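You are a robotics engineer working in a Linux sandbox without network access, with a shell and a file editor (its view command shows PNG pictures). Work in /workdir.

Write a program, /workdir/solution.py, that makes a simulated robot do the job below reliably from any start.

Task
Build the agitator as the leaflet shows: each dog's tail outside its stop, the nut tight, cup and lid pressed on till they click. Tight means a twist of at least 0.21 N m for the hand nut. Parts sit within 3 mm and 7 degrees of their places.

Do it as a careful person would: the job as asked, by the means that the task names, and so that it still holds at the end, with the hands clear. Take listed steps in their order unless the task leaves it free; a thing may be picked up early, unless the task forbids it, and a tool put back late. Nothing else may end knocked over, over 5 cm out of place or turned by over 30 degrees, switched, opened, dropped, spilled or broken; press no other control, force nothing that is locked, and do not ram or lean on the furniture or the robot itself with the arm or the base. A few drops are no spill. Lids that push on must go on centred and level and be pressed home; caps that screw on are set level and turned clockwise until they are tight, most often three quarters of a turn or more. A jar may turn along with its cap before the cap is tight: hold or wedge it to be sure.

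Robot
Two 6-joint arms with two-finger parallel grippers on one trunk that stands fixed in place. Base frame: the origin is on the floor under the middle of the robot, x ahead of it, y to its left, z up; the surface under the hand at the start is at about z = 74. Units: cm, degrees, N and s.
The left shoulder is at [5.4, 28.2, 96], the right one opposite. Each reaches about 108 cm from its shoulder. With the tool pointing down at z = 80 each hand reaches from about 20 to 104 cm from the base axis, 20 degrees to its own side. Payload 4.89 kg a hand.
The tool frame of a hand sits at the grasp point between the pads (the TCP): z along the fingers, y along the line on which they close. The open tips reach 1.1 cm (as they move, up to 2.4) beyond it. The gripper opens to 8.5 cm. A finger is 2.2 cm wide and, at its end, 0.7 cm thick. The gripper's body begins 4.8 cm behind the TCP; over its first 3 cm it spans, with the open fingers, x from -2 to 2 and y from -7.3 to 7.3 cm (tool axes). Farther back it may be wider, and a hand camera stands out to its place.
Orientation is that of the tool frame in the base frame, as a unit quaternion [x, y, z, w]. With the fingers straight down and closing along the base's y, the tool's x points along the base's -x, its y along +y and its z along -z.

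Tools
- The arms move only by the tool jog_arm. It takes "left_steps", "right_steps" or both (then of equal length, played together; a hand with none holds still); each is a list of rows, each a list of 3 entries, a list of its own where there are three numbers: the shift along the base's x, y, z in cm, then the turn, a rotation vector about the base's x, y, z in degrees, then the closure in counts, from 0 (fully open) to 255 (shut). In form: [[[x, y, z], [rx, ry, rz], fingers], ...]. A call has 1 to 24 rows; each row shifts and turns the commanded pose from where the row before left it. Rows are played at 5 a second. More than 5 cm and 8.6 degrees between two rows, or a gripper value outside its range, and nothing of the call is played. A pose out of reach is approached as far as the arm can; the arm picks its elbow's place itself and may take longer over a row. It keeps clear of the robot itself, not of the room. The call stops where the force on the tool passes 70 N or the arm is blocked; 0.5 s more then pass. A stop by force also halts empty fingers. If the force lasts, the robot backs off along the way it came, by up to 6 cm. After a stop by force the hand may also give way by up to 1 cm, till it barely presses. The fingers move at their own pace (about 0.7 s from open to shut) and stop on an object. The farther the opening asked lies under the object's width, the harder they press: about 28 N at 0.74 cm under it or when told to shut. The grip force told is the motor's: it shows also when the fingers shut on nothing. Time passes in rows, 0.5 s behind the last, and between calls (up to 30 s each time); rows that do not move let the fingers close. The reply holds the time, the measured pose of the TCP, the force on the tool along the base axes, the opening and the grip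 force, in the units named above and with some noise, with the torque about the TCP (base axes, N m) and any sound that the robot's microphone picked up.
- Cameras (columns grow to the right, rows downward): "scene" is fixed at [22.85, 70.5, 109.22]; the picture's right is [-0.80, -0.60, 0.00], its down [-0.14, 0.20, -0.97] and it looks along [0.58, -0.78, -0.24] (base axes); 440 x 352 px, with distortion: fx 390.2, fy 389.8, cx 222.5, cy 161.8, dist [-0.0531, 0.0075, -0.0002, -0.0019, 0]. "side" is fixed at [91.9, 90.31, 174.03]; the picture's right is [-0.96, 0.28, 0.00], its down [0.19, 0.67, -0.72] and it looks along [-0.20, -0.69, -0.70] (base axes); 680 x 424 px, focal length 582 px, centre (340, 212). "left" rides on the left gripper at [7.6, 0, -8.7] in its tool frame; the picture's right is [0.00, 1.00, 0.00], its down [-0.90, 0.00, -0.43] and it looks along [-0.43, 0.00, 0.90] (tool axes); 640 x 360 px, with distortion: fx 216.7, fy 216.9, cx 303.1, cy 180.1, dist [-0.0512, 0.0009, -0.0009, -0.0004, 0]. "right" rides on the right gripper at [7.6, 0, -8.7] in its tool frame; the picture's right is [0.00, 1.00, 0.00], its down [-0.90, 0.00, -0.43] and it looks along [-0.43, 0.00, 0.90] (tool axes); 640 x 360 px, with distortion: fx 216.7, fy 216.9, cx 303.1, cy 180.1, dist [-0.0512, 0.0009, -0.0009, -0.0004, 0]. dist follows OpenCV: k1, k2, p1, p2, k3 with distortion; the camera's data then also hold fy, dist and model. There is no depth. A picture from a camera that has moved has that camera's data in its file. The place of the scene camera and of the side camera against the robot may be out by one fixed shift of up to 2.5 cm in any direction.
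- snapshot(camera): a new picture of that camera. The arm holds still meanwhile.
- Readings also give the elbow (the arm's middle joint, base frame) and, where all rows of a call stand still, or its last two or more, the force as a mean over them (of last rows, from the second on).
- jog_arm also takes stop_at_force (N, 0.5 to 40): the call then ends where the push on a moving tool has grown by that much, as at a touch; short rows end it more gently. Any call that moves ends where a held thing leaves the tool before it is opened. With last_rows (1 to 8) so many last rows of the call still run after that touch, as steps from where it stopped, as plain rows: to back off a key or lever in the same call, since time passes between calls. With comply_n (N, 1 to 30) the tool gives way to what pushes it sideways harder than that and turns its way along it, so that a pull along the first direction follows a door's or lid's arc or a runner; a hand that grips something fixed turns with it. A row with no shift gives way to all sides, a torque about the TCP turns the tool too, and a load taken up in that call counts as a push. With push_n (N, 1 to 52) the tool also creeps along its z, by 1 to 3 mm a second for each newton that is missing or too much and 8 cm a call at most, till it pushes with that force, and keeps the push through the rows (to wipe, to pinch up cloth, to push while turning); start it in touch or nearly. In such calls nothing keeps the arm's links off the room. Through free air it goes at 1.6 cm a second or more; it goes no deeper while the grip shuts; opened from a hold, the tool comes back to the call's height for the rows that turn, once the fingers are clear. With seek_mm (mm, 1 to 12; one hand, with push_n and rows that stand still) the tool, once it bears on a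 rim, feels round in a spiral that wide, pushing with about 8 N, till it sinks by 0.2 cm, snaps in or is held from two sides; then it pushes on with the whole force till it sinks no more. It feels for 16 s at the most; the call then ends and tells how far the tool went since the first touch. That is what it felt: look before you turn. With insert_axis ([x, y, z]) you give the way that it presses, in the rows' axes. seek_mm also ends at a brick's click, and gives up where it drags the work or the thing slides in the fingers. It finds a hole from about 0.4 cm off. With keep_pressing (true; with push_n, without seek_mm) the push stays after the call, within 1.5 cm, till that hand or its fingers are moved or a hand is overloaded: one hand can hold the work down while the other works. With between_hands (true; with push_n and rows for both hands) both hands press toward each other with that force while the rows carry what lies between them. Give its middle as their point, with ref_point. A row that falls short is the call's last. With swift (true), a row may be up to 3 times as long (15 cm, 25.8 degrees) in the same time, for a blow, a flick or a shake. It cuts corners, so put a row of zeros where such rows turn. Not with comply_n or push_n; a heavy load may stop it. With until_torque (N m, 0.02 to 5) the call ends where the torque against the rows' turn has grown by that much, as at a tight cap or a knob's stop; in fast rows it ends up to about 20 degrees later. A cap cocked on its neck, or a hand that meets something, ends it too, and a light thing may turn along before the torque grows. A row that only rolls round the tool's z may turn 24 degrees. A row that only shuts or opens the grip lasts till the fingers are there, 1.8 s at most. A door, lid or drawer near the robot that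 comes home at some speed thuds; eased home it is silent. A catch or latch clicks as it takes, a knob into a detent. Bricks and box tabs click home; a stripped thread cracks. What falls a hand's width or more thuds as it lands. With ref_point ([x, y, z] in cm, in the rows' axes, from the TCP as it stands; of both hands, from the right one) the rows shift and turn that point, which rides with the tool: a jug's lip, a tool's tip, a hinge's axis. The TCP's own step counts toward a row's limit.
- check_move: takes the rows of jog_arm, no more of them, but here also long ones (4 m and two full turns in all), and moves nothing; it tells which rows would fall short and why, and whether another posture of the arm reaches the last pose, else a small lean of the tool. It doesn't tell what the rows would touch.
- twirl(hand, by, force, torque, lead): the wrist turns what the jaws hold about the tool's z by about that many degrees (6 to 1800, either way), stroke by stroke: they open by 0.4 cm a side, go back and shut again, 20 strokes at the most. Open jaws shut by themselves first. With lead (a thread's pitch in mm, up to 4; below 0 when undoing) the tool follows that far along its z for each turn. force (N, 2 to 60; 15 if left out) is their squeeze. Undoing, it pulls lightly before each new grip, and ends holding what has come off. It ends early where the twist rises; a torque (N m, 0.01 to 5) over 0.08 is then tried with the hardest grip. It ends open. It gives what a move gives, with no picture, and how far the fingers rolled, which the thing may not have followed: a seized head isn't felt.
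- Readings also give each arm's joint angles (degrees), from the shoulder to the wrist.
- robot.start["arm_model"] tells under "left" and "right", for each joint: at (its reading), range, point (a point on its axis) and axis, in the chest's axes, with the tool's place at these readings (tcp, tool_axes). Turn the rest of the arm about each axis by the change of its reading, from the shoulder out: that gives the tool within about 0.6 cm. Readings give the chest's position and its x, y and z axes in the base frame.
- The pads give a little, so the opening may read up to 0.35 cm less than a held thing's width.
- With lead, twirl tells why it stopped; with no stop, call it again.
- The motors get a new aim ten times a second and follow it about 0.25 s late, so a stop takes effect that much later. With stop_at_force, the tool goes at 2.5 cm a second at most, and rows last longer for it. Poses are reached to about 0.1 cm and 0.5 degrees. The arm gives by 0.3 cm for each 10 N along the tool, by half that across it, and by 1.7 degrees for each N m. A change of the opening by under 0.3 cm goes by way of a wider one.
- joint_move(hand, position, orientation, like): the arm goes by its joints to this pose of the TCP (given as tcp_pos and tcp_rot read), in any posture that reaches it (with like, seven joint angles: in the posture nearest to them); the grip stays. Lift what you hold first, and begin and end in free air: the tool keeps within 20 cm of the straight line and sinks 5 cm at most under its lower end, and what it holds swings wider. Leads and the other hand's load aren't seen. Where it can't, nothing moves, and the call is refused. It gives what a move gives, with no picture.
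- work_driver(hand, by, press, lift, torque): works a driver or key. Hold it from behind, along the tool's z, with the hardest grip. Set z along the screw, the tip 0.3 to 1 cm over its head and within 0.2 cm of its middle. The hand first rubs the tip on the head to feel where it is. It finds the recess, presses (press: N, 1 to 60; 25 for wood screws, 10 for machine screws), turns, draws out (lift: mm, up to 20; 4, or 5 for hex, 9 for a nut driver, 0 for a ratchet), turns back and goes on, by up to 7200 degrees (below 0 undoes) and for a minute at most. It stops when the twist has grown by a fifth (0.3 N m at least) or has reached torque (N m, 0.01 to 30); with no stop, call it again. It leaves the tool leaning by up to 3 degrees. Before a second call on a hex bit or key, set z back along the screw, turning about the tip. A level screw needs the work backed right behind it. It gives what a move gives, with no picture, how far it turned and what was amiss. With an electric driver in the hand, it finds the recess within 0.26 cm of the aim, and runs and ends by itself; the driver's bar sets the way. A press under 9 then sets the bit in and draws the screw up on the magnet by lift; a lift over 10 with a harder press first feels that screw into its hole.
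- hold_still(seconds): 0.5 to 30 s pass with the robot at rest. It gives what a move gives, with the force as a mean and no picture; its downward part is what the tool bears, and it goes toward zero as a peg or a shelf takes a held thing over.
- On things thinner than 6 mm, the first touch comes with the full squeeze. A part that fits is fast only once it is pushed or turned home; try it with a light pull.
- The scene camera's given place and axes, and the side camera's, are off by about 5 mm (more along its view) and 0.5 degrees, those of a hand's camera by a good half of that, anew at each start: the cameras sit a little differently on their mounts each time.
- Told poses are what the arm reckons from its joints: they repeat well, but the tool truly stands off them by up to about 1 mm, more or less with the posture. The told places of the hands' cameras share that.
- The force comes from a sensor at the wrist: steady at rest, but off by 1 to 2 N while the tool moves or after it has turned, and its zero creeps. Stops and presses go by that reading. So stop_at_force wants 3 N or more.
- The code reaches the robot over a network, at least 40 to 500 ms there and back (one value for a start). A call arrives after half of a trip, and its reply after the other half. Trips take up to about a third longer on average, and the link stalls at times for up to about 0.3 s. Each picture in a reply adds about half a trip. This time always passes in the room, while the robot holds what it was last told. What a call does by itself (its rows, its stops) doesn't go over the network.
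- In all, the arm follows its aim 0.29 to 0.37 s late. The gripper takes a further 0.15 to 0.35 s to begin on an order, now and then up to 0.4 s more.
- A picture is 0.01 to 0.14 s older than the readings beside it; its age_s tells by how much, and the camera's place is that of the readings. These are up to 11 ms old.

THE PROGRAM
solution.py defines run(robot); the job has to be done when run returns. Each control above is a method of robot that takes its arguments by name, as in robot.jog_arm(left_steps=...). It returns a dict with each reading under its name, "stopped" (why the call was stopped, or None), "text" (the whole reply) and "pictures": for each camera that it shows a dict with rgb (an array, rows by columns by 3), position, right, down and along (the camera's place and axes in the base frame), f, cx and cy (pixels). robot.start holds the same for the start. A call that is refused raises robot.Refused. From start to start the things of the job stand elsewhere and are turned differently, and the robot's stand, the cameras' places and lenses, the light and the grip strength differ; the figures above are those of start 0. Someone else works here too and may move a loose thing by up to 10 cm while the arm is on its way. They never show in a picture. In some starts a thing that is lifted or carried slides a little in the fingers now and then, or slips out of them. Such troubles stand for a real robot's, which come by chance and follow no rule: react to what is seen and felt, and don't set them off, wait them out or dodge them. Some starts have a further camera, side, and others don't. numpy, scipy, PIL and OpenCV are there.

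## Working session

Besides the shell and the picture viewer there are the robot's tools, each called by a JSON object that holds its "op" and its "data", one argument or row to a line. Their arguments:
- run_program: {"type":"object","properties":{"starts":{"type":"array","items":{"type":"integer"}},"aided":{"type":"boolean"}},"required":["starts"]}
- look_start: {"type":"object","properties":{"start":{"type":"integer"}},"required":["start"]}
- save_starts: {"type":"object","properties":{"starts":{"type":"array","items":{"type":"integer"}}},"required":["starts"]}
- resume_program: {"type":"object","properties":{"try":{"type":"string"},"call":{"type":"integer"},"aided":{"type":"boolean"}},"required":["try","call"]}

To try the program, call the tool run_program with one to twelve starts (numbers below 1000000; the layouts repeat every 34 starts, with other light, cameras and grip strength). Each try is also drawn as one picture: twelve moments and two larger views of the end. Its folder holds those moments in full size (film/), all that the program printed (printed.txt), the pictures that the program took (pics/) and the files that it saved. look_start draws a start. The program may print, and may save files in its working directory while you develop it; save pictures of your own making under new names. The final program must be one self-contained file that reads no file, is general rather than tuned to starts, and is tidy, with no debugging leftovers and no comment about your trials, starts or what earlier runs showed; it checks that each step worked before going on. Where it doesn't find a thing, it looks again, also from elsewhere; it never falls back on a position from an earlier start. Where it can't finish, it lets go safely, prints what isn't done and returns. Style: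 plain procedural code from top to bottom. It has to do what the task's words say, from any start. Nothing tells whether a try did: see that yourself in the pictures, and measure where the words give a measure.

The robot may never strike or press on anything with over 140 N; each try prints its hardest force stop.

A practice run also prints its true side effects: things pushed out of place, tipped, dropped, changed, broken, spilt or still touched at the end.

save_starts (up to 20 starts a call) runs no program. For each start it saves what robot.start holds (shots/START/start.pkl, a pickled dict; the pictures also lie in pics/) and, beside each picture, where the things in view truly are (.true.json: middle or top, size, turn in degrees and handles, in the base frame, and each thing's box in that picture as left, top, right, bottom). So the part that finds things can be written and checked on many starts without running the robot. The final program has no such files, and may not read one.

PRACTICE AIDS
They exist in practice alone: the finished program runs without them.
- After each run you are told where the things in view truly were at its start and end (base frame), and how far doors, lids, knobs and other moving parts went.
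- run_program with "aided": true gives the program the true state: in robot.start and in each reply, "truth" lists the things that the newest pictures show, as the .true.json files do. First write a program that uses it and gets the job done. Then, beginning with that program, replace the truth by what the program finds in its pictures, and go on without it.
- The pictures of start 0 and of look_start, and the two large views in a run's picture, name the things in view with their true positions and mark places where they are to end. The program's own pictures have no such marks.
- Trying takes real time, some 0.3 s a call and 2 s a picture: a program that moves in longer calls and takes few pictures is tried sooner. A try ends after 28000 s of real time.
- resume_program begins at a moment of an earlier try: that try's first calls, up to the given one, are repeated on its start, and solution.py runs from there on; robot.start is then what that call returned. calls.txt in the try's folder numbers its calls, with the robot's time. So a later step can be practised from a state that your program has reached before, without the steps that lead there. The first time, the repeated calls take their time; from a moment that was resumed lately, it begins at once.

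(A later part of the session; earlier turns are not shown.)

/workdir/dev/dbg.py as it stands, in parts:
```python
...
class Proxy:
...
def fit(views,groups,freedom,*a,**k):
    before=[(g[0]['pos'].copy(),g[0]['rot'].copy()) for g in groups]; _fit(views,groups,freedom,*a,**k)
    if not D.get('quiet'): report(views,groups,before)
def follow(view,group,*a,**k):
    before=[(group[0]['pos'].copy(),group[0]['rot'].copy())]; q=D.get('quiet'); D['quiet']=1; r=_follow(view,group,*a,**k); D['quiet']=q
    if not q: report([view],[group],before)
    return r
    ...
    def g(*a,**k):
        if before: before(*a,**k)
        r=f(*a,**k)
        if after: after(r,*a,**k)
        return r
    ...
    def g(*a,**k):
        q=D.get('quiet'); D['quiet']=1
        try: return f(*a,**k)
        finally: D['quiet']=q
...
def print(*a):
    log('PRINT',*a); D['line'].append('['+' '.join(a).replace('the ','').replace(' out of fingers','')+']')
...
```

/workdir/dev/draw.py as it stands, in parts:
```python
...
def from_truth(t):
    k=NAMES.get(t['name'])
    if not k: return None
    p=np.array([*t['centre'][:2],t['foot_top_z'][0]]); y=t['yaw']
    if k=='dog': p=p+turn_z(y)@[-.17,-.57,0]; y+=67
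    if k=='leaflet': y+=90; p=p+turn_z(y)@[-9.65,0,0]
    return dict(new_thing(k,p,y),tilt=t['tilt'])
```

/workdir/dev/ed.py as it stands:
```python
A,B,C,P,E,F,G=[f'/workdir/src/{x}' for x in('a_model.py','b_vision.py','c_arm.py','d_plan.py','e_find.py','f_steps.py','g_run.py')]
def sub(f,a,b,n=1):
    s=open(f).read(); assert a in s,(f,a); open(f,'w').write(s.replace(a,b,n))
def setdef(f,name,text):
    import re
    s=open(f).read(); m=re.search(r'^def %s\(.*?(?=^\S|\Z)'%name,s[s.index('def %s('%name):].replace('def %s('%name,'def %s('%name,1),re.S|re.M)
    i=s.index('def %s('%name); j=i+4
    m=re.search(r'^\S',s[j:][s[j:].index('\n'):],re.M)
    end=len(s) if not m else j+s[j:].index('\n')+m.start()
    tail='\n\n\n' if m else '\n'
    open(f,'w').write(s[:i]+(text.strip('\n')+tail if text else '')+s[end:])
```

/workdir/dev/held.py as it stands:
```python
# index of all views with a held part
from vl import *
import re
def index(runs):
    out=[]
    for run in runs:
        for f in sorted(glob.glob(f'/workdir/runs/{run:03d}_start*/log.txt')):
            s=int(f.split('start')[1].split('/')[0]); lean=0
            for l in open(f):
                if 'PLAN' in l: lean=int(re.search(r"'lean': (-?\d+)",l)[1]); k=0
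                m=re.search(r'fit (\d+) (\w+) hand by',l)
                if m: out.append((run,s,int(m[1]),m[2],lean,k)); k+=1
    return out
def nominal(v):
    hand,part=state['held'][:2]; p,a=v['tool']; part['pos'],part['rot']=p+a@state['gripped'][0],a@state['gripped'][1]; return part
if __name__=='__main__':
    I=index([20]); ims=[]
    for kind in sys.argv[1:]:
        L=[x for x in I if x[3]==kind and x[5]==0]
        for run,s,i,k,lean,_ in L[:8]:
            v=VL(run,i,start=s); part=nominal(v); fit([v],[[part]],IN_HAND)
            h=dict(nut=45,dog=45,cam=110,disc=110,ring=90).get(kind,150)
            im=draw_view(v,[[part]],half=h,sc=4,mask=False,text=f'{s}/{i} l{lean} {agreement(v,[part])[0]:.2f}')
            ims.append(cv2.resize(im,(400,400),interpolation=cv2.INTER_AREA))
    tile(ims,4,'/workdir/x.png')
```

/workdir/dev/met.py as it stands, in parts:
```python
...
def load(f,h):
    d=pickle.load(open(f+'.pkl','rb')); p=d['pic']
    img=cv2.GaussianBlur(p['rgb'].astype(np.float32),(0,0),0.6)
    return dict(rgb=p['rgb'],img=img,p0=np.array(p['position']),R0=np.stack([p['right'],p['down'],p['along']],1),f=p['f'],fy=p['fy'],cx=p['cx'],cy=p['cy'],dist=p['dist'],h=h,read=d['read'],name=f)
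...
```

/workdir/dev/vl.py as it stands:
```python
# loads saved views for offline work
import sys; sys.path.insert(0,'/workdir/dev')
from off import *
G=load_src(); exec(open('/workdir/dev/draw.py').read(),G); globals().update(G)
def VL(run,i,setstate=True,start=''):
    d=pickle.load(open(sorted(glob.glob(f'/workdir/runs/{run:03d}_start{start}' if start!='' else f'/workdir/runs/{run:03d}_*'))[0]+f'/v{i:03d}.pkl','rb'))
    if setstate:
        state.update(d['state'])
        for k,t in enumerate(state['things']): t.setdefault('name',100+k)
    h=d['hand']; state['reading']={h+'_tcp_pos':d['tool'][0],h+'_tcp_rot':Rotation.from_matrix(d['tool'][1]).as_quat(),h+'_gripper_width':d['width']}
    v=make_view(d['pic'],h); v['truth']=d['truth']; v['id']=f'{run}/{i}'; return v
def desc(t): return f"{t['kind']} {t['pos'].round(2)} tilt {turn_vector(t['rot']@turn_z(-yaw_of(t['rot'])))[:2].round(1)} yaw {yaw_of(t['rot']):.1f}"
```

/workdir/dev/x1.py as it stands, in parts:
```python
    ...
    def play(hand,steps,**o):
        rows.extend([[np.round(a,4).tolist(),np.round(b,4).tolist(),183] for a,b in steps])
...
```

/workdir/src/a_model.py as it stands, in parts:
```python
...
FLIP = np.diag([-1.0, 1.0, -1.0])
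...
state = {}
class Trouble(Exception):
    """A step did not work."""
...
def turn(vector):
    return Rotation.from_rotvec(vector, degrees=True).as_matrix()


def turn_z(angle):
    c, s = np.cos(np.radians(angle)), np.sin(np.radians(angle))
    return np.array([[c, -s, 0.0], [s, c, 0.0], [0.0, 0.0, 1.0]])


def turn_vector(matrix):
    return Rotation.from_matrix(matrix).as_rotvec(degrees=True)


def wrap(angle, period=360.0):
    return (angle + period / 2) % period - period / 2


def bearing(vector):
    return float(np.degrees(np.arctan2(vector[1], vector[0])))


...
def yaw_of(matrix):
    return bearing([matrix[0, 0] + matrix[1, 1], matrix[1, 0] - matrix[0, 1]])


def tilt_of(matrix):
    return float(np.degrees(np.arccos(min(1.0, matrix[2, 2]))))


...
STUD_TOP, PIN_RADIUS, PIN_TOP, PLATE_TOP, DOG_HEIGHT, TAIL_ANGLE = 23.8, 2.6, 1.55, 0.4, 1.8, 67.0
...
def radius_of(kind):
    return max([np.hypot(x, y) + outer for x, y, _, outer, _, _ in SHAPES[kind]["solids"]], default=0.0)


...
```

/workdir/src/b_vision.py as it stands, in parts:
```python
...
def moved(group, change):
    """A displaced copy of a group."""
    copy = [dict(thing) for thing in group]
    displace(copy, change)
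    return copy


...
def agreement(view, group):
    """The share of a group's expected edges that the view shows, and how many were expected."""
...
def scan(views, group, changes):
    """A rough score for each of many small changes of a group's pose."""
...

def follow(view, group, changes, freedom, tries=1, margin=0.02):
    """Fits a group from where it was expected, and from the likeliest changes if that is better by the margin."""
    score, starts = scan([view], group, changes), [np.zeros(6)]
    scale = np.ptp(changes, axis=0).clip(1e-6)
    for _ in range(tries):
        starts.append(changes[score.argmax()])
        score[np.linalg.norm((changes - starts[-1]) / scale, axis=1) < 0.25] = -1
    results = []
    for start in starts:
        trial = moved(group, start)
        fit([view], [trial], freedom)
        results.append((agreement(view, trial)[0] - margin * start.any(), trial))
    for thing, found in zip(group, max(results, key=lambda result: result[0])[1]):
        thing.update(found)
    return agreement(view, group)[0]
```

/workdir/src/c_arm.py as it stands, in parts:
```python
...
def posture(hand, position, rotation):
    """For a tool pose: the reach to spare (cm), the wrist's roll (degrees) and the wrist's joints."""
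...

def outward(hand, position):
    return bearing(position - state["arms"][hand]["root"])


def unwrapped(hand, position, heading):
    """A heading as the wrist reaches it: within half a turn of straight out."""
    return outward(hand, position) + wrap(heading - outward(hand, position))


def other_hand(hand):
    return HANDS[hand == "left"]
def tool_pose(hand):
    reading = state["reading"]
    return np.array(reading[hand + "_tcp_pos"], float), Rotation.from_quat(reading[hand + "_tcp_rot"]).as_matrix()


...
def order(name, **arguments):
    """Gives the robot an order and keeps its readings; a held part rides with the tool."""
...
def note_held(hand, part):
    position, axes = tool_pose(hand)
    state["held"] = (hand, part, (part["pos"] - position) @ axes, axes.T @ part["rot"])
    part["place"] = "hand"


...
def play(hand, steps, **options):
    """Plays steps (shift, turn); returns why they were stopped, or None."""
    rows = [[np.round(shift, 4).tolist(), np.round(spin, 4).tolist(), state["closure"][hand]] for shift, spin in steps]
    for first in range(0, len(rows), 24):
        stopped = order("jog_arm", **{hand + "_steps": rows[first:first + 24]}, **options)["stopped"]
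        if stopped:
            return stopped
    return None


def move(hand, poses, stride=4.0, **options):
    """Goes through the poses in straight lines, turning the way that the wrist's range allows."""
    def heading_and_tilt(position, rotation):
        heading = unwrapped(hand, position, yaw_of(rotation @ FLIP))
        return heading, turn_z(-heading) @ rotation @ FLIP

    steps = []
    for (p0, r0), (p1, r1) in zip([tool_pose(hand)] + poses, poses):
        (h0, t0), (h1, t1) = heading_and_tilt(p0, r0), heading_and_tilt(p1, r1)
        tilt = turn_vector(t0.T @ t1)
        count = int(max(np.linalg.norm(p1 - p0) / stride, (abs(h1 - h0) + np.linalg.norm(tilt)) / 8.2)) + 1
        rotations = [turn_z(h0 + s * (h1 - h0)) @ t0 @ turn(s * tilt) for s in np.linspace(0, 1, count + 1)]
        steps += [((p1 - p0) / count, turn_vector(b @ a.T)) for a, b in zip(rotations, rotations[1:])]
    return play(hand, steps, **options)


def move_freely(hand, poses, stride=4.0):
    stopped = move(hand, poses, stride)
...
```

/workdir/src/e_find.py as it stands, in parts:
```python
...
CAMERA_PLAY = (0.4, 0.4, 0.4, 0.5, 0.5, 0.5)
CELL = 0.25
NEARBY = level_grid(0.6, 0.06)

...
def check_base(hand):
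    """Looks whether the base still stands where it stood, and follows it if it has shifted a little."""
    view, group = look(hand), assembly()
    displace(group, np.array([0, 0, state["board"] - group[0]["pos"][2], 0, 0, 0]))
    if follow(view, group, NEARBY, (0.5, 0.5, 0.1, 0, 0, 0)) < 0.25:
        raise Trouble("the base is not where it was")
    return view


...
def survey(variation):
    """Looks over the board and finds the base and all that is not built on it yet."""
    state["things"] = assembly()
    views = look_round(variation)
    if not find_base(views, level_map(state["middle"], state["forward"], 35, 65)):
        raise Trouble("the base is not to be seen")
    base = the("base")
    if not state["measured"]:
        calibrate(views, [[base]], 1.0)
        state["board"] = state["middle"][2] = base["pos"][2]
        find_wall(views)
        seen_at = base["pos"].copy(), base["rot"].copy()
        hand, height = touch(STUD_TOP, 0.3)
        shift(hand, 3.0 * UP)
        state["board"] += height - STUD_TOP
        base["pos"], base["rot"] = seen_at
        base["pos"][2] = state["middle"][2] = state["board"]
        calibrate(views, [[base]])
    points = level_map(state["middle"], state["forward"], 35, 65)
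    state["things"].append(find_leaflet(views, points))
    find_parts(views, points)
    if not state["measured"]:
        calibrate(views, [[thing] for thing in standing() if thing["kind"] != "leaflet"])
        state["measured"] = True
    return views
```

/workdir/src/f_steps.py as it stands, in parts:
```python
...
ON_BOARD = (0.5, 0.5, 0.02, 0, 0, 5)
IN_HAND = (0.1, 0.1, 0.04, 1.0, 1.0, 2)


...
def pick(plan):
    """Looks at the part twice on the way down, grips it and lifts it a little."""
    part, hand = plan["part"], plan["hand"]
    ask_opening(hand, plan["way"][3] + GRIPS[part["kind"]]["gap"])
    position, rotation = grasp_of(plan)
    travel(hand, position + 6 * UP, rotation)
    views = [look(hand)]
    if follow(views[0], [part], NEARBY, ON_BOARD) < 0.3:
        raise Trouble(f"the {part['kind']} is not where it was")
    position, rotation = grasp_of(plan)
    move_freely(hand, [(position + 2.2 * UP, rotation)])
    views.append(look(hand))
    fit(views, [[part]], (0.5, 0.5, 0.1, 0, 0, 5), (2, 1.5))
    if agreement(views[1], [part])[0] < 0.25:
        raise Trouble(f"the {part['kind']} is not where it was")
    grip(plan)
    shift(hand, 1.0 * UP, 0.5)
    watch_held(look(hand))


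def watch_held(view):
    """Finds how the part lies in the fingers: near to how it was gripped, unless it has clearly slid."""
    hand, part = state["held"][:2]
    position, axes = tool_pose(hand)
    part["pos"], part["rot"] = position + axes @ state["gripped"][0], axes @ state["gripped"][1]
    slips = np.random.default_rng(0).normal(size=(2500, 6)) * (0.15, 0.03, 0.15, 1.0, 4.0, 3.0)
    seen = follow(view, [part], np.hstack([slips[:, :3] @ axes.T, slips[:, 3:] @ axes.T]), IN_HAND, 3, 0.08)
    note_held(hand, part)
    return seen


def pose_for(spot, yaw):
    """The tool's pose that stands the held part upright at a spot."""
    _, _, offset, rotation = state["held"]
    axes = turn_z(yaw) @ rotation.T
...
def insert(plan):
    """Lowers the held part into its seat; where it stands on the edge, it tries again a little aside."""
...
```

View /workdir/x.png

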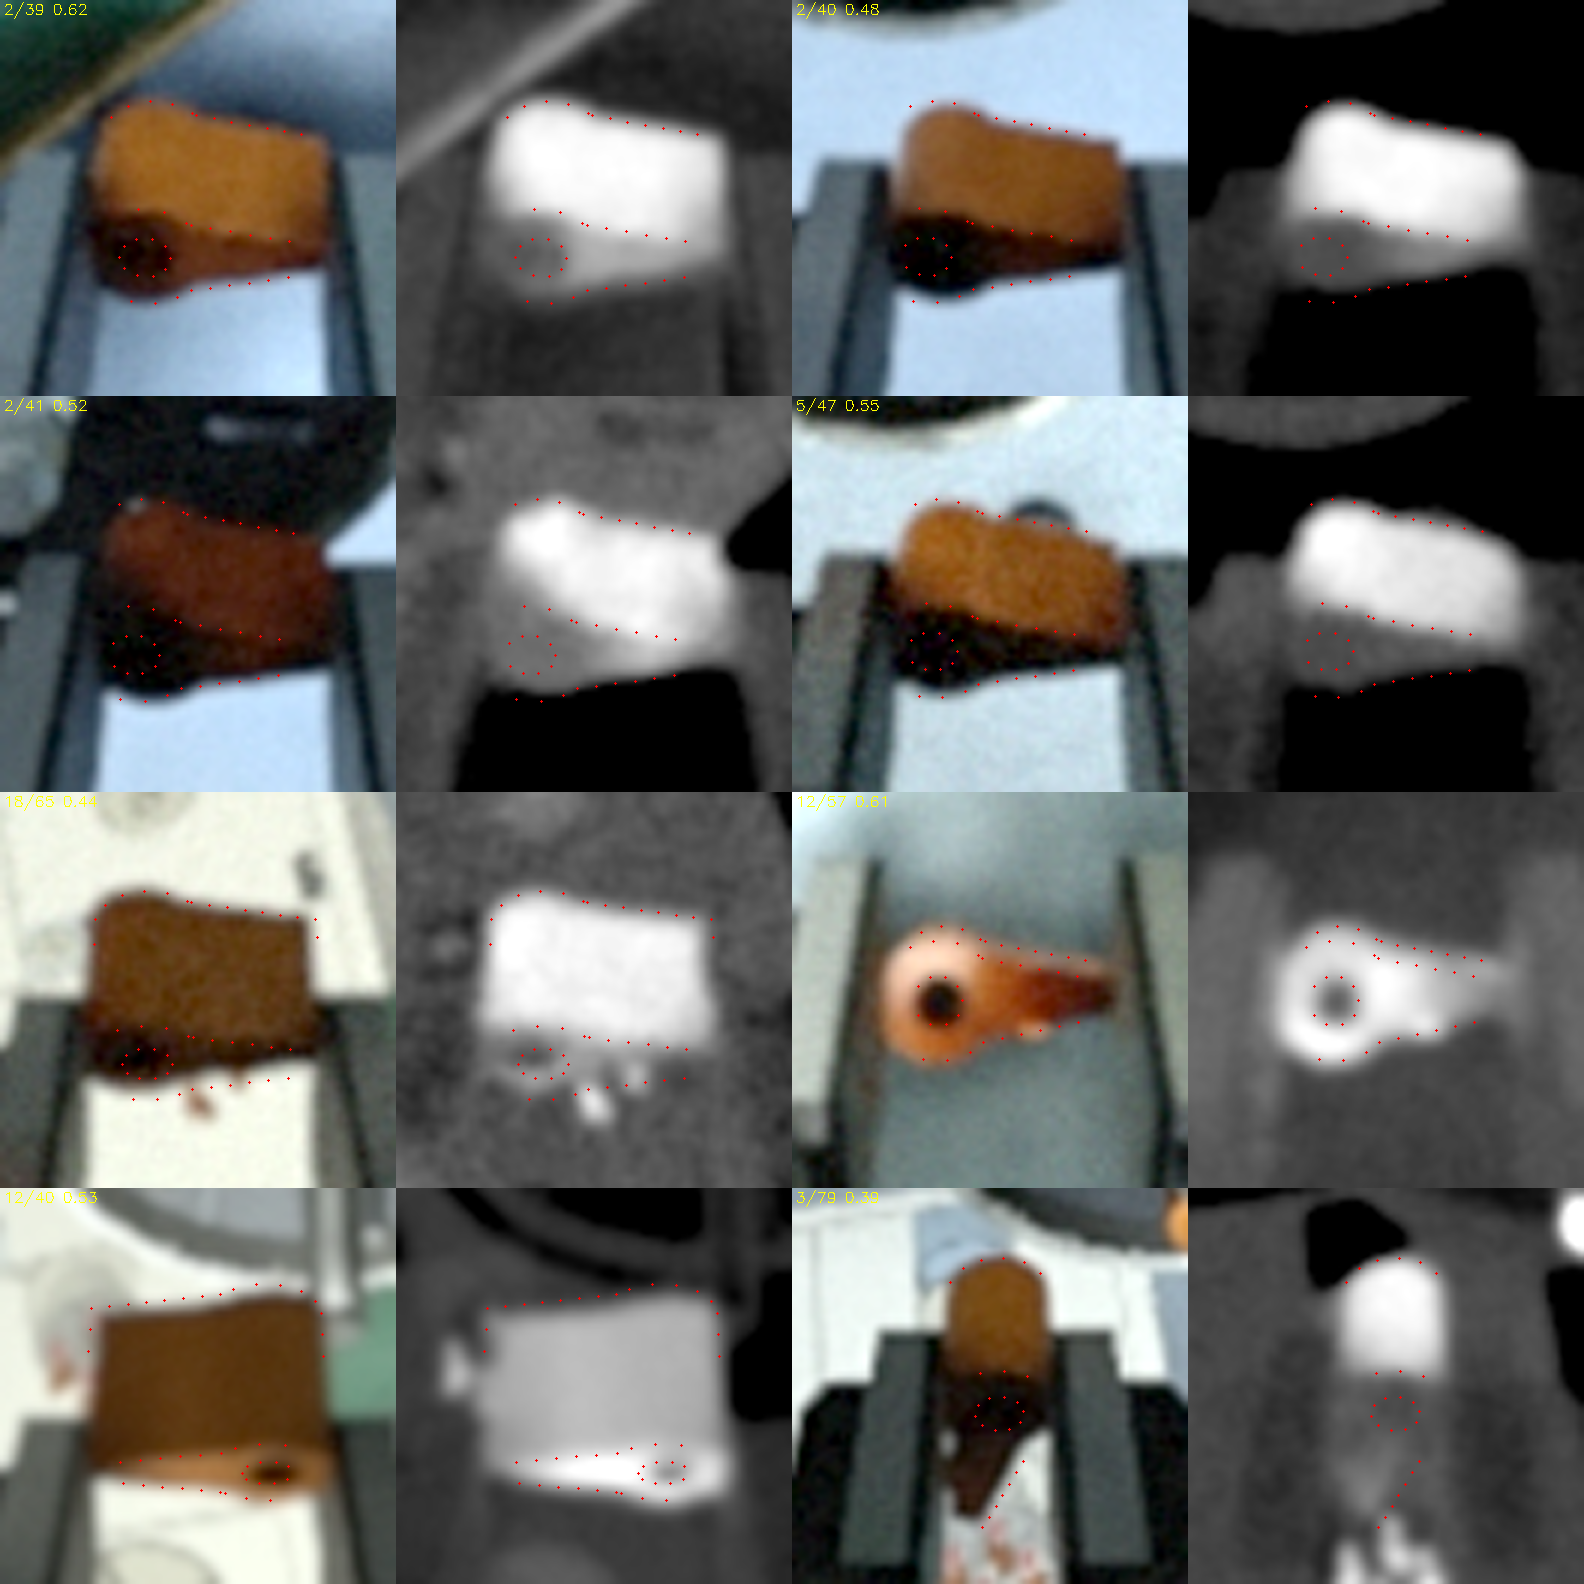

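```bash
cd /workdir && cp -r src src_020 && python - <<'E'
import sys; sys.path.insert(0,'dev')
from ed import *
sub(C,'''def outward(hand, position):
    return bearing(position - state["arms"][hand]["root"])
''','''def outward(hand, position):
    return bearing(position - state["arms"][hand]["root"])


def within_reach(hand, position, rotation):
    """A position on the way, drawn in towards the shoulder as far as the arm needs it."""
    for _ in range(5):
        position = position - max(0.0, 0.6 - posture(hand, position, rotation)[0]) * turn_z(outward(hand, position))[:, 0]
    return position
''')
sub(C,'''        stopped = order("jog_arm", **{hand + "_steps": rows[first:first + 24]}, **options)["stopped"]
        if stopped:
            return stopped
''','''        reply = order("jog_arm", **{hand + "_steps": rows[first:first + 24]}, **options)
        if "out of reach" in reply["text"]:
            raise Trouble("the arm fell short")
        if reply["stopped"]:
            return reply["stopped"]
''')
setdef(C,'move','''def move(hand, poses, stride=4.0, **options):
    """Goes through the poses in straight lines, turning the way that the wrist's range allows."""
    def heading_and_tilt(position, rotation):
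        heading = unwrapped(hand, position, yaw_of(rotation @ FLIP))
        return heading, turn_z(-heading) @ rotation @ FLIP

    path = [tool_pose(hand)]
    for (p0, r0), (p1, r1) in zip(path + poses, poses):
        (h0, t0), (h1, t1) = heading_and_tilt(p0, r0), heading_and_tilt(p1, r1)
        tilt = turn_vector(t0.T @ t1)
        count = int(max(np.linalg.norm(p1 - p0) / stride, (abs(h1 - h0) + np.linalg.norm(tilt)) / 8.2)) + 1
        for share in np.arange(1, count + 1) / count:
            rotation = turn_z(h0 + share * (h1 - h0)) @ t0 @ turn(share * tilt) @ FLIP
            path.append((within_reach(hand, p0 + share * (p1 - p0), rotation), rotation))
    path[-1] = poses[-1]
    return play(hand, [(p1 - p0, turn_vector(r1 @ r0.T)) for (p0, r0), (p1, r1) in zip(path, path[1:])], **options)
''')
sub(E,'state["board"] += height - STUD_TOP','state["board"] += height - STUD_TOP + PAD_GIVE')
sub(E,'CELL = 0.25\n','CELL, PAD_GIVE = 0.25, 0.07\n')
setdef(B,'follow','''def follow(view, group, changes, freedom, tries=1, margin=0.02):
    """Fits a group from where it was expected, and from the likeliest changes if that is clearly better.

    Returns its agreement, and whether one of the changes was taken."""
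    score, starts = scan([view], group, changes), [np.zeros(6)]
    scale = np.ptp(changes, axis=0).clip(1e-6)
    for _ in range(tries):
        starts.append(changes[score.argmax()])
        score[np.linalg.norm((changes - starts[-1]) / scale, axis=1) < 0.15] = -1
    results = []
    for start in starts:
        trial = moved(group, start)
        fit([view], [trial], freedom)
        size = start.any() + 2 * np.linalg.norm(start[:3]) + 0.1 * np.linalg.norm(start[3:])
        results.append((agreement(view, trial)[0] - margin * size, start.any(), trial))
    _, changed, best = max(results, key=lambda result: result[0])
    for thing, found in zip(group, best):
        thing.update(found)
    return agreement(view, group)[0], changed
''')
sub(E,'(0.5, 0.5, 0.1, 0, 0, 0)) < 0.25','(0.5, 0.5, 0.1, 0, 0, 0))[0] < 0.25')
sub(F,'NEARBY, ON_BOARD) < 0.3','NEARBY, ON_BOARD)[0] < 0.3')
setdef(F,'watch_held','''def watch_held(view):
    """Finds how the part lies in the fingers: near to how it was gripped, unless it has clearly slid."""
    hand, part = state["held"][:2]
    position, axes = tool_pose(hand)
    part["pos"], part["rot"] = position + axes @ state["gripped"][0], axes @ state["gripped"][1]
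    small = radius_of(part["kind"]) < 2
    slides = np.random.default_rng(0).normal(size=(8000, 6)) * np.linspace(0.3, 1.5, 8000)[:, None]
    slides *= (0.12, 0.04, 0.1, 2, 5, 9) if small else (0.25, 0.03, 0.45, 1, 4, 3)
    _, slid = follow(view, [part], np.hstack([slides[:, :3] @ axes.T, slides[:, 3:] @ axes.T]),
                     (0.1, 0.1, 0.04 if small else 0.1, 1.5, 1.5, 3), 4, 0.05)
    note_held(hand, part)
    if slid:
        state["gripped"] = state["held"][2:]
''')
sub(F,'IN_HAND = (0.1, 0.1, 0.04, 1.0, 1.0, 2)\n','')
E
cat > dev/t18.py <<'E'
from held import *
I=index([19,20]); part_i=int(sys.argv[1]); out=[]; t0=time.time()
for run,s,i,k,lean,n in I[part_i::2]:
    try: v=VL(run,i,start=s)
    except Exception as e: continue
    if not state.get('held'): continue
    part=nominal(v); p0=part['pos'].copy(); r0=part['rot'].copy(); axes=v['tool'][1]
    T=[x for x in (from_truth(t) for t in v['truth'] or []) if x and x['kind']==k]
    T=min(T,key=lambda x:np.linalg.norm(x['pos']-p0)) if T else None
    g0=state['gripped']; watch_held(v); slid=state['gripped'] is not g0; g=part; a1=agreement(v,[g])[0]
    dp=(g['pos']+g['rot']@g['grip']-p0-r0@g['grip'])@axes; dr=turn_vector(g['rot']@r0.T)@axes
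    te=None if T is None else ((T['pos']-g['pos']).round(1).tolist(),round(wrap(yaw_of(T['rot'])-yaw_of(g['rot']))) if k=='dog' else 0,T['tilt'],round(tilt_of(g['rot'])))
    out.append((k,run,s,i,n,lean,slid,a1,dp,dr,te,v['width'],part['width']))
pickle.dump(out,open(f'/tmp/slides{part_i}.pkl','wb')); print((time.time()-t0)/len(out))
E
cat > dev/t18b.py <<'E'
import pickle,numpy as np
O=sorted(pickle.load(open('/tmp/slides0.pkl','rb'))+pickle.load(open('/tmp/slides1.pkl','rb')),key=lambda o:o[:4])
for kind in ('ring','auger','cam','dog','disc','nut','cup','lid'):
    L=[o for o in O if o[0]==kind]; a=np.array([o[7] for o in L]); print(kind,len(L),'slid',sum(o[6] for o in L),'a pct',np.percentile(a,[0,5,10,25,50]).round(2))
    for k,run,s,i,n,lean,slid,a1,dp,dr,te,w,w0 in L:
        if te and abs(te[1])>100: continue
        big=te and (np.linalg.norm(te[0])>.4 or abs(te[1])>5 or abs(te[2]-te[3])>3)
        if (slid and kind not in('auger','cup') or big): print('   ',run,s,i,'n',n,'l',lean,'%d %.2f'%(slid,a1),dp.round(1).tolist(),dr.round().astype(int).tolist(),te,w,'BAD' if big else '')
E
cd dev; python t18.py 0 & python t18.py 1; wait; python t18b.py
```

```text
0.16653078812166208
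0.16963267823060355
ring 63 slid 0 a pct [0.38 0.41 0.5  0.62 0.7 ]
auger 61 slid 43 a pct [0.57 0.69 0.72 0.76 0.78]
    19 32 41 n 1 l -20 1 0.77 [0.2, 0.0, 0.1] [1, 0, 3] ([0.2, 0.3, -0.2], 0, 2, 2) 0.48 BAD
cam 59 slid 3 a pct [0.32 0.35 0.39 0.41 0.5 ]
    20 12 33 n 1 l 10 1 0.52 [-0.0, -0.0, 0.3] [0, 4, 0] ([0.2, -0.0, -0.3], 0, 5, 4) 2.07 
    20 12 34 n 2 l 10 1 0.45 [-0.0, -0.0, 0.3] [0, 5, -1] ([0.1, 0.0, 0.0], 0, 0, 0) 2.07 
    20 18 33 n 1 l 20 0 0.33 [0.1, -0.0, 0.1] [0, 1, 0] ([-0.1, 0.0, -0.4], 0, 4, 1) 2.08 BAD
    20 18 34 n 2 l 20 1 0.45 [0.1, -0.0, 0.3] [0, 4, -1] ([-0.1, -0.0, 0.0], 0, 0, 1) 2.08 
dog 326 slid 41 a pct [0.3  0.41 0.44 0.54 0.68]
    19 1 95 n 1 l 20 1 0.69 [-0.1, 0.1, 0.1] [1, 4, -7] ([-0.2, 0.0, -0.3], 15, 12, 5) 2.27 BAD
    19 1 96 n 2 l 20 1 0.64 [0.0, 0.0, -0.1] [-2, 5, -8] ([-0.1, 0.1, -0.3], 12, 4, 5) 2.27 BAD
    19 1 97 n 3 l 20 1 0.66 [-0.1, 0.0, -0.0] [-5, 6, -9] ([-0.1, 0.1, -0.2], 11, 4, 2) 2.27 BAD
    19 5 41 n 2 l 5 1 0.60 [-0.2, 0.1, 0.2] [3, 1, 1] ([-0.1, -0.2, 0.3], 1, 0, 3) 2.35 
    19 5 130 n 2 l 5 1 0.53 [-0.1, -0.1, 0.0] [-3, 2, 0] ([0.0, -0.1, 0.1], -1, 0, 3) 2.35 
    19 5 196 n 5 l 5 1 0.56 [0.2, 0.1, -0.2] [-1, 11, -4] ([0.2, 0.3, -0.1], -5, 0, 11) 2.35 BAD
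    19 8 40 n 1 l 15 1 0.70 [-0.2, 0.2, 0.3] [-1, 0, -2] ([-0.3, -0.1, 0.3], -1, 0, 1) 2.37 BAD
    19 18 40 n 1 l 30 1 0.59 [-0.2, 0.1, -0.0] [0, 1, -1] ([-0.2, 0.0, -0.1], 13, 4, 1) 2.32 BAD
    19 18 41 n 2 l 30 1 0.55 [-0.1, 0.1, -0.2] [0, -2, -1] ([-0.1, -0.1, -0.2], 14, 4, 3) 2.32 BAD
    19 18 42 n 3 l 30 1 0.51 [-0.1, 0.1, -0.2] [0, -2, -1] ([-0.2, -0.0, -0.2], 14, 3, 3) 2.32 BAD
    19 18 43 n 4 l 30 1 0.61 [-0.2, 0.2, -0.1] [1, 2, -2] ([-0.1, -0.1, -0.1], 14, 3, 2) 2.32 BAD
    19 18 91 n 1 l 30 0 0.54 [-0.0, 0.0, 0.0] [0, 0, 0] ([-0.2, 0.0, -0.1], 17, 0, 1) 1.11 BAD
    19 18 92 n 2 l 30 1 0.79 [-0.1, 0.1, 0.2] [3, 0, 6] ([-0.3, -0.0, 0.1], 23, 0, 1) 1.11 BAD
    19 19 47 n 1 l 30 1 0.86 [-0.2, 0.1, 0.2] [0, -4, 1] ([-0.4, 0.2, 0.1], 2, 1, 3) 2.36 BAD
    19 19 57 n 0 l 20 0 0.84 [-0.1, 0.1, 0.0] [0, -1, 0] ([-0.3, -0.2, 0.3], -1, 0, 1) 2.36 BAD
    19 19 58 n 1 l 20 1 0.64 [-0.1, 0.0, 0.2] [-1, -4, 1] ([-0.5, -0.1, 0.3], 0, 0, 4) 2.36 BAD
    19 19 59 n 2 l 20 0 0.70 [-0.0, 0.1, 0.0] [0, -1, 0] ([-0.2, -0.2, 0.3], -1, 0, 0) 2.36 BAD
    19 24 61 n 1 l 20 1 0.58 [-0.1, 0.0, 0.2] [0, -2, 2] ([-0.3, 0.1, 0.0], 1, 0, 2) 2.35 
    20 2 61 n 1 l 15 1 0.63 [-0.1, 0.2, 0.2] [2, -3, 6] ([-0.3, 0.0, 0.2], 7, 0, 3) 2.34 BAD
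    20 3 68 n 1 l 20 1 0.65 [-0.2, -0.1, 0.2] [-1, -4, -1] ([-0.5, 0.2, 0.2], -3, 1, 4) 2.4 BAD
    20 3 81 n 3 l 10 1 0.57 [-0.3, -0.0, 0.3] [-2, 3, -1] ([-0.3, 0.2, 0.3], 1, 2, 1) 1.15 BAD
    20 5 40 n 1 l 5 1 0.69 [-0.3, 0.1, 0.2] [2, 0, 2] ([-0.2, -0.4, 0.4], 1, 1, 2) 2.35 BAD
    20 12 40 n 1 l 30 1 0.70 [-0.2, 0.1, 0.3] [0, -5, 2] ([-0.7, 0.3, 0.2], 3, 0, 5) 2.36 BAD
    20 12 51 n 1 l 15 1 0.71 [-0.1, -0.1, 0.1] [-4, -3, -3] ([-0.2, 0.1, 0.2], -5, 0, 4) 2.36 BAD
    20 12 59 n 2 l -30 1 0.75 [0.1, 0.2, 0.0] [0, -5, -1] ([-0.2, 0.3, -0.1], 1, 0, 4) 2.36 BAD
    20 14 69 n 1 l 10 1 0.75 [0.2, 0.1, 0.1] [0, -6, -15] ([-0.2, -0.4, 0.1], 3, 6, 6) 2.3 BAD
    20 14 70 n 2 l 10 1 0.74 [0.3, 0.1, 0.1] [-2, -4, -17] ([-0.1, -0.1, 0.0], 1, 4, 2) 2.3 
    20 14 76 n 1 l 20 1 0.86 [-0.2, 0.0, 0.2] [-2, -2, -1] ([-0.4, 0.1, 0.1], -2, 0, 2) 2.37 BAD
    20 18 39 n 0 l 30 1 0.85 [-0.1, 0.2, 0.1] [2, -4, 0] ([-0.3, 0.0, 0.0], 3, 0, 4) 2.35 BAD
    20 18 55 n 1 l 35 1 0.61 [-0.1, 0.1, -0.1] [2, -4, 0] ([-0.3, 0.1, -0.0], 0, 0, 4) 1.16 BAD
    20 32 41 n 1 l 5 1 0.64 [-0.2, -0.0, -0.1] [0, 3, -8] ([0.0, 0.1, 0.1], 6, 2, 3) 2.3 BAD
    20 32 42 n 2 l 5 1 0.73 [-0.2, -0.0, -0.2] [0, 2, -9] ([0.0, 0.1, 0.1], 4, 2, 2) 2.3 
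    20 32 56 n 2 l 5 1 0.68 [-0.1, 0.1, -0.1] [2, 2, 1] ([-0.0, 0.1, 0.1], 0, 0, 2) 2.37 
    20 32 61 n 0 l 5 1 0.65 [0.1, -0.0, -0.0] [-2, 3, -1] ([-0.1, 0.0, 0.1], -2, 0, 4) 2.37 BAD
disc 45 slid 5 a pct [0.58 0.6  0.62 0.66 0.69]
    19 1 103 n 1 l 20 1 0.78 [-0.1, -0.0, 0.1] [0, 0, 0] ([0.1, -0.0, -0.1], 0, 1, 1) 2.6 
    19 24 68 n 1 l 35 1 0.78 [0.1, -0.0, -0.0] [1, -2, 2] ([0.2, -0.0, -0.1], 0, 0, 2) 2.48 
    20 5 72 n 2 l 5 1 0.62 [0.1, 0.1, -0.0] [0, -1, 0] ([0.0, -0.1, -0.1], 0, 1, 1) 2.57 
    20 6 82 n 1 l 25 1 0.72 [-0.1, -0.1, 0.0] [0, 0, 1] ([-0.1, 0.1, 0.1], 0, 1, 1) 2.6 
    20 6 83 n 2 l 25 1 0.74 [-0.2, -0.0, 0.1] [0, 0, 0] ([-0.2, 0.2, 0.1], 0, 0, 0) 2.6 
nut 45 slid 0 a pct [0.35 0.43 0.45 0.52 0.61]
    20 3 96 n 2 l 10 0 0.64 [-0.0, 0.1, -0.0] [0, 0, 0] ([-0.1, -0.0, -0.4], 0, 10, 10) 2.71 BAD
    20 18 81 n 2 l 20 0 0.69 [-0.1, -0.0, 0.0] [0, 0, 0] ([-0.3, 0.1, -0.3], 0, 10, 10) 2.81 BAD
cup 41 slid 26 a pct [0.67 0.68 0.7  0.73 0.78]
lid 33 slid 3 a pct [0.57 0.58 0.59 0.62 0.65]
    19 24 92 n 2 l 25 1 0.67 [-0.2, 0.0, 0.2] [1, 0, 1] ([-0.3, -0.0, -0.0], 0, 1, 2) 2.58 
    20 10 108 n 1 l 10 1 0.69 [0.0, 0.1, 0.4] [0, -1, 0] ([0.1, -0.1, 0.1], 0, 0, 1) 2.55 
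    20 10 109 n 2 l 10 1 0.66 [0.0, 0.1, 0.3] [0, -1, 1] ([0.0, -0.0, -0.1], 0, 2, 1) 2.55 
```

```bash
cd /workdir && python - <<'E'
import sys; sys.path.insert(0,'dev')
from ed import *
setdef(F,'watch_held','''def watch_held(view):
    """Finds how the part lies in the fingers: near to how it was gripped, unless it has clearly slid."""
    hand, part = state["held"][:2]
    position, axes = tool_pose(hand)
    part["pos"], part["rot"] = position + axes @ state["gripped"][0], axes @ state["gripped"][1]
    small, level = radius_of(part["kind"]) < 2, turn_z(yaw_of(axes @ FLIP))
    slides = np.random.default_rng(0).normal(size=(6000, 6)) * np.linspace(0.3, 1.5, 6000)[:, None]
    slides *= (0.15, 0.04, 0, 1, 3, 10) if small else (0.25, 0.03, 0.45, 1, 4, 3)
    _, slid = follow(view, [part], np.hstack([slides[:, :3] @ level.T, slides[:, 3:] @ level.T]),
                     (0.1, 0.1, 0.03, 1, 1, 3) if small else (0.1, 0.1, 0.1, 1.5, 1.5, 3), 4, 0.05)
    note_held(hand, part)
    if slid:
        state["gripped"] = state["held"][2:]
''')
E
cd dev; python t18.py 0 & python t18.py 1; wait; python t18b.py | grep -v "^    19 .* 0 0\.[0-9]* " | sed -n '/^dog/,/^disc/p'
```

```text
0.15936182013579778
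0.1597846658010511
dog 326 slid 50 a pct [0.3  0.4  0.43 0.54 0.67]
    19 1 76 n 0 l 25 1 0.83 [-0.0, 0.0, 0.0] [0, 4, 0] ([-0.1, -0.0, 0.1], -1, 0, 4) 1.15 BAD
    19 1 87 n 1 l 20 1 0.53 [-0.1, -0.1, 0.0] [2, -3, 0] ([-0.1, 0.1, 0.2], -1, 0, 3) 2.4 
    19 1 89 n 3 l 20 1 0.61 [0.0, -0.1, 0.0] [0, -3, -2] ([-0.1, 0.1, 0.2], -3, 0, 3) 2.4 
    19 1 95 n 1 l 20 1 0.61 [-0.1, 0.1, 0.1] [0, 2, -7] ([-0.1, -0.0, -0.3], 15, 12, 3) 2.27 BAD
    19 1 96 n 2 l 20 1 0.64 [-0.1, 0.0, 0.1] [-6, 5, -10] ([-0.1, -0.1, -0.2], 9, 4, 6) 2.27 BAD
    19 1 97 n 3 l 20 1 0.61 [-0.1, 0.1, 0.1] [-8, 4, -12] ([-0.1, 0.0, -0.2], 7, 4, 4) 2.27 BAD
    19 5 41 n 2 l 5 1 0.60 [-0.1, 0.1, 0.0] [-1, 2, -2] ([0.1, -0.1, 0.1], -1, 0, 2) 2.35 
    19 5 71 n 6 l 5 1 0.53 [-0.0, -0.1, 0.0] [-1, 4, 0] ([-0.0, -0.0, 0.1], -2, 1, 4) 2.35 
    19 5 107 n 0 l 5 1 0.58 [-0.1, 0.1, 0.0] [-2, 1, 1] ([-0.1, -0.1, 0.1], 0, 0, 2) 2.35 
    19 5 130 n 2 l 5 1 0.49 [-0.1, -0.1, 0.0] [0, 0, 2] ([-0.1, -0.1, 0.1], 1, 0, 0) 2.35 
    19 5 191 n 0 l 5 1 0.63 [-0.1, 0.1, 0.0] [1, 4, 1] ([-0.0, -0.1, 0.1], 1, 0, 4) 2.35 BAD
    19 5 196 n 5 l 5 1 0.48 [-0.0, 0.1, 0.0] [-2, 9, -4] ([0.1, 0.0, 0.1], -5, 0, 9) 2.35 BAD
    19 5 197 n 6 l 5 1 0.50 [-0.0, -0.0, 0.0] [1, 9, 2] ([-0.0, 0.1, 0.1], 2, 0, 9) 2.35 BAD
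    19 8 54 n 1 l 20 1 0.63 [-0.1, 0.2, 0.0] [-1, 1, -3] ([-0.2, -0.2, 0.1], -2, 0, 1) 1.17 
    19 8 55 n 2 l 20 1 0.70 [0.0, 0.1, -0.0] [1, 5, -2] ([0.1, -0.3, 0.1], 1, 0, 5) 1.17 BAD
    19 18 40 n 1 l 30 1 0.69 [-0.4, 0.2, 0.2] [0, 0, -3] ([-0.4, 0.1, 0.1], 11, 4, 3) 2.32 BAD
    19 18 41 n 2 l 30 1 0.58 [-0.4, 0.1, 0.2] [-2, -3, -2] ([-0.5, 0.1, 0.0], 12, 4, 4) 2.32 BAD
    19 18 42 n 3 l 30 1 0.54 [-0.4, 0.1, 0.2] [-2, -3, -2] ([-0.6, 0.1, -0.0], 12, 3, 4) 2.32 BAD
    19 18 43 n 4 l 30 1 0.69 [-0.4, 0.2, 0.2] [0, 0, -4] ([-0.4, 0.1, 0.0], 12, 3, 2) 2.32 BAD
    19 18 92 n 2 l 30 1 0.81 [-0.0, 0.0, 0.0] [3, -2, 9] ([-0.2, -0.0, 0.0], 26, 0, 3) 1.11 BAD
    19 19 47 n 1 l 30 1 0.82 [-0.2, 0.1, 0.1] [1, -5, 2] ([-0.3, 0.2, 0.1], 3, 1, 4) 2.36 
    19 19 58 n 1 l 20 1 0.59 [-0.1, 0.0, 0.0] [-1, -5, -1] ([-0.4, -0.1, 0.2], -2, 0, 5) 2.36 BAD
    19 24 61 n 1 l 20 1 0.57 [-0.0, -0.0, -0.0] [-4, -4, -3] ([-0.3, 0.1, -0.1], -5, 0, 5) 2.35 BAD
    20 1 99 n 1 l 20 1 0.58 [-0.1, -0.1, 0.0] [2, -2, 0] ([-0.3, 0.1, 0.2], 1, 1, 2) 2.35 
    20 2 54 n 1 l 10 1 0.48 [-0.0, -0.0, 0.0] [2, -3, 1] ([-0.2, 0.2, -0.0], 0, 0, 3) 2.34 
    20 3 68 n 1 l 20 1 0.61 [-0.1, -0.1, 0.0] [1, -4, 2] ([-0.3, 0.2, 0.1], 1, 1, 4) 2.4 
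    20 3 79 n 1 l 10 1 0.49 [-0.0, -0.1, -0.0] [1, -1, 4] ([-0.2, 0.2, 0.0], 5, 0, 2) 1.15 
    20 3 81 n 3 l 10 1 0.56 [-0.1, -0.1, 0.0] [-2, 2, -1] ([-0.1, 0.2, 0.1], 0, 2, 1) 1.15 
    20 5 41 n 2 l 5 1 0.61 [-0.1, 0.1, 0.0] [0, 2, 0] ([-0.0, -0.0, 0.1], 0, 1, 3) 2.35 
    20 5 55 n 1 l 10 1 0.48 [-0.1, 0.1, 0.0] [1, -2, 2] ([-0.3, 0.0, 0.2], 0, 0, 2) 2.4 
    20 12 40 n 1 l 30 1 0.62 [-0.0, 0.0, 0.0] [0, -5, 3] ([-0.5, 0.2, 0.0], 3, 0, 5) 2.36 BAD
    20 12 42 n 3 l 30 1 0.80 [-0.1, 0.1, 0.1] [2, -4, 2] ([-0.4, 0.3, 0.1], 3, 0, 3) 2.36 BAD
    20 12 51 n 1 l 15 1 0.66 [-0.1, -0.1, 0.0] [-2, -3, -2] ([-0.1, 0.1, 0.1], -3, 0, 3) 2.36 
    20 14 69 n 1 l 10 1 0.72 [0.3, 0.0, -0.0] [-2, -7, -16] ([-0.1, -0.3, 0.0], 1, 6, 7) 2.3 
    20 14 70 n 2 l 10 1 0.64 [0.4, 0.0, -0.0] [-4, -7, -15] ([-0.1, -0.1, -0.0], 1, 4, 5) 2.3 
    20 14 76 n 1 l 20 1 0.80 [-0.1, 0.0, 0.0] [-1, -2, 0] ([-0.2, 0.0, -0.0], 0, 0, 2) 2.37 
    20 18 39 n 0 l 30 1 0.84 [-0.1, 0.2, 0.1] [3, -4, 2] ([-0.3, 0.0, -0.0], 4, 0, 5) 2.35 BAD
    20 18 47 n 1 l 30 1 0.70 [-0.1, 0.1, 0.1] [3, -4, 3] ([-0.3, 0.1, -0.0], 5, 1, 3) 2.35 
    20 32 41 n 1 l 5 1 0.69 [-0.3, -0.0, 0.0] [-1, 5, -8] ([0.0, 0.1, 0.2], 6, 2, 5) 2.3 BAD
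    20 32 42 n 2 l 5 1 0.77 [-0.3, -0.0, 0.1] [-2, 2, -12] ([-0.1, 0.0, 0.3], 1, 2, 2) 2.3 
    20 32 56 n 2 l 5 1 0.67 [-0.1, 0.1, 0.0] [2, 3, 3] ([-0.0, 0.1, 0.2], 2, 0, 3) 2.37 
disc 45 slid 5 a pct [0.53 0.6  0.61 0.66 0.69]
```

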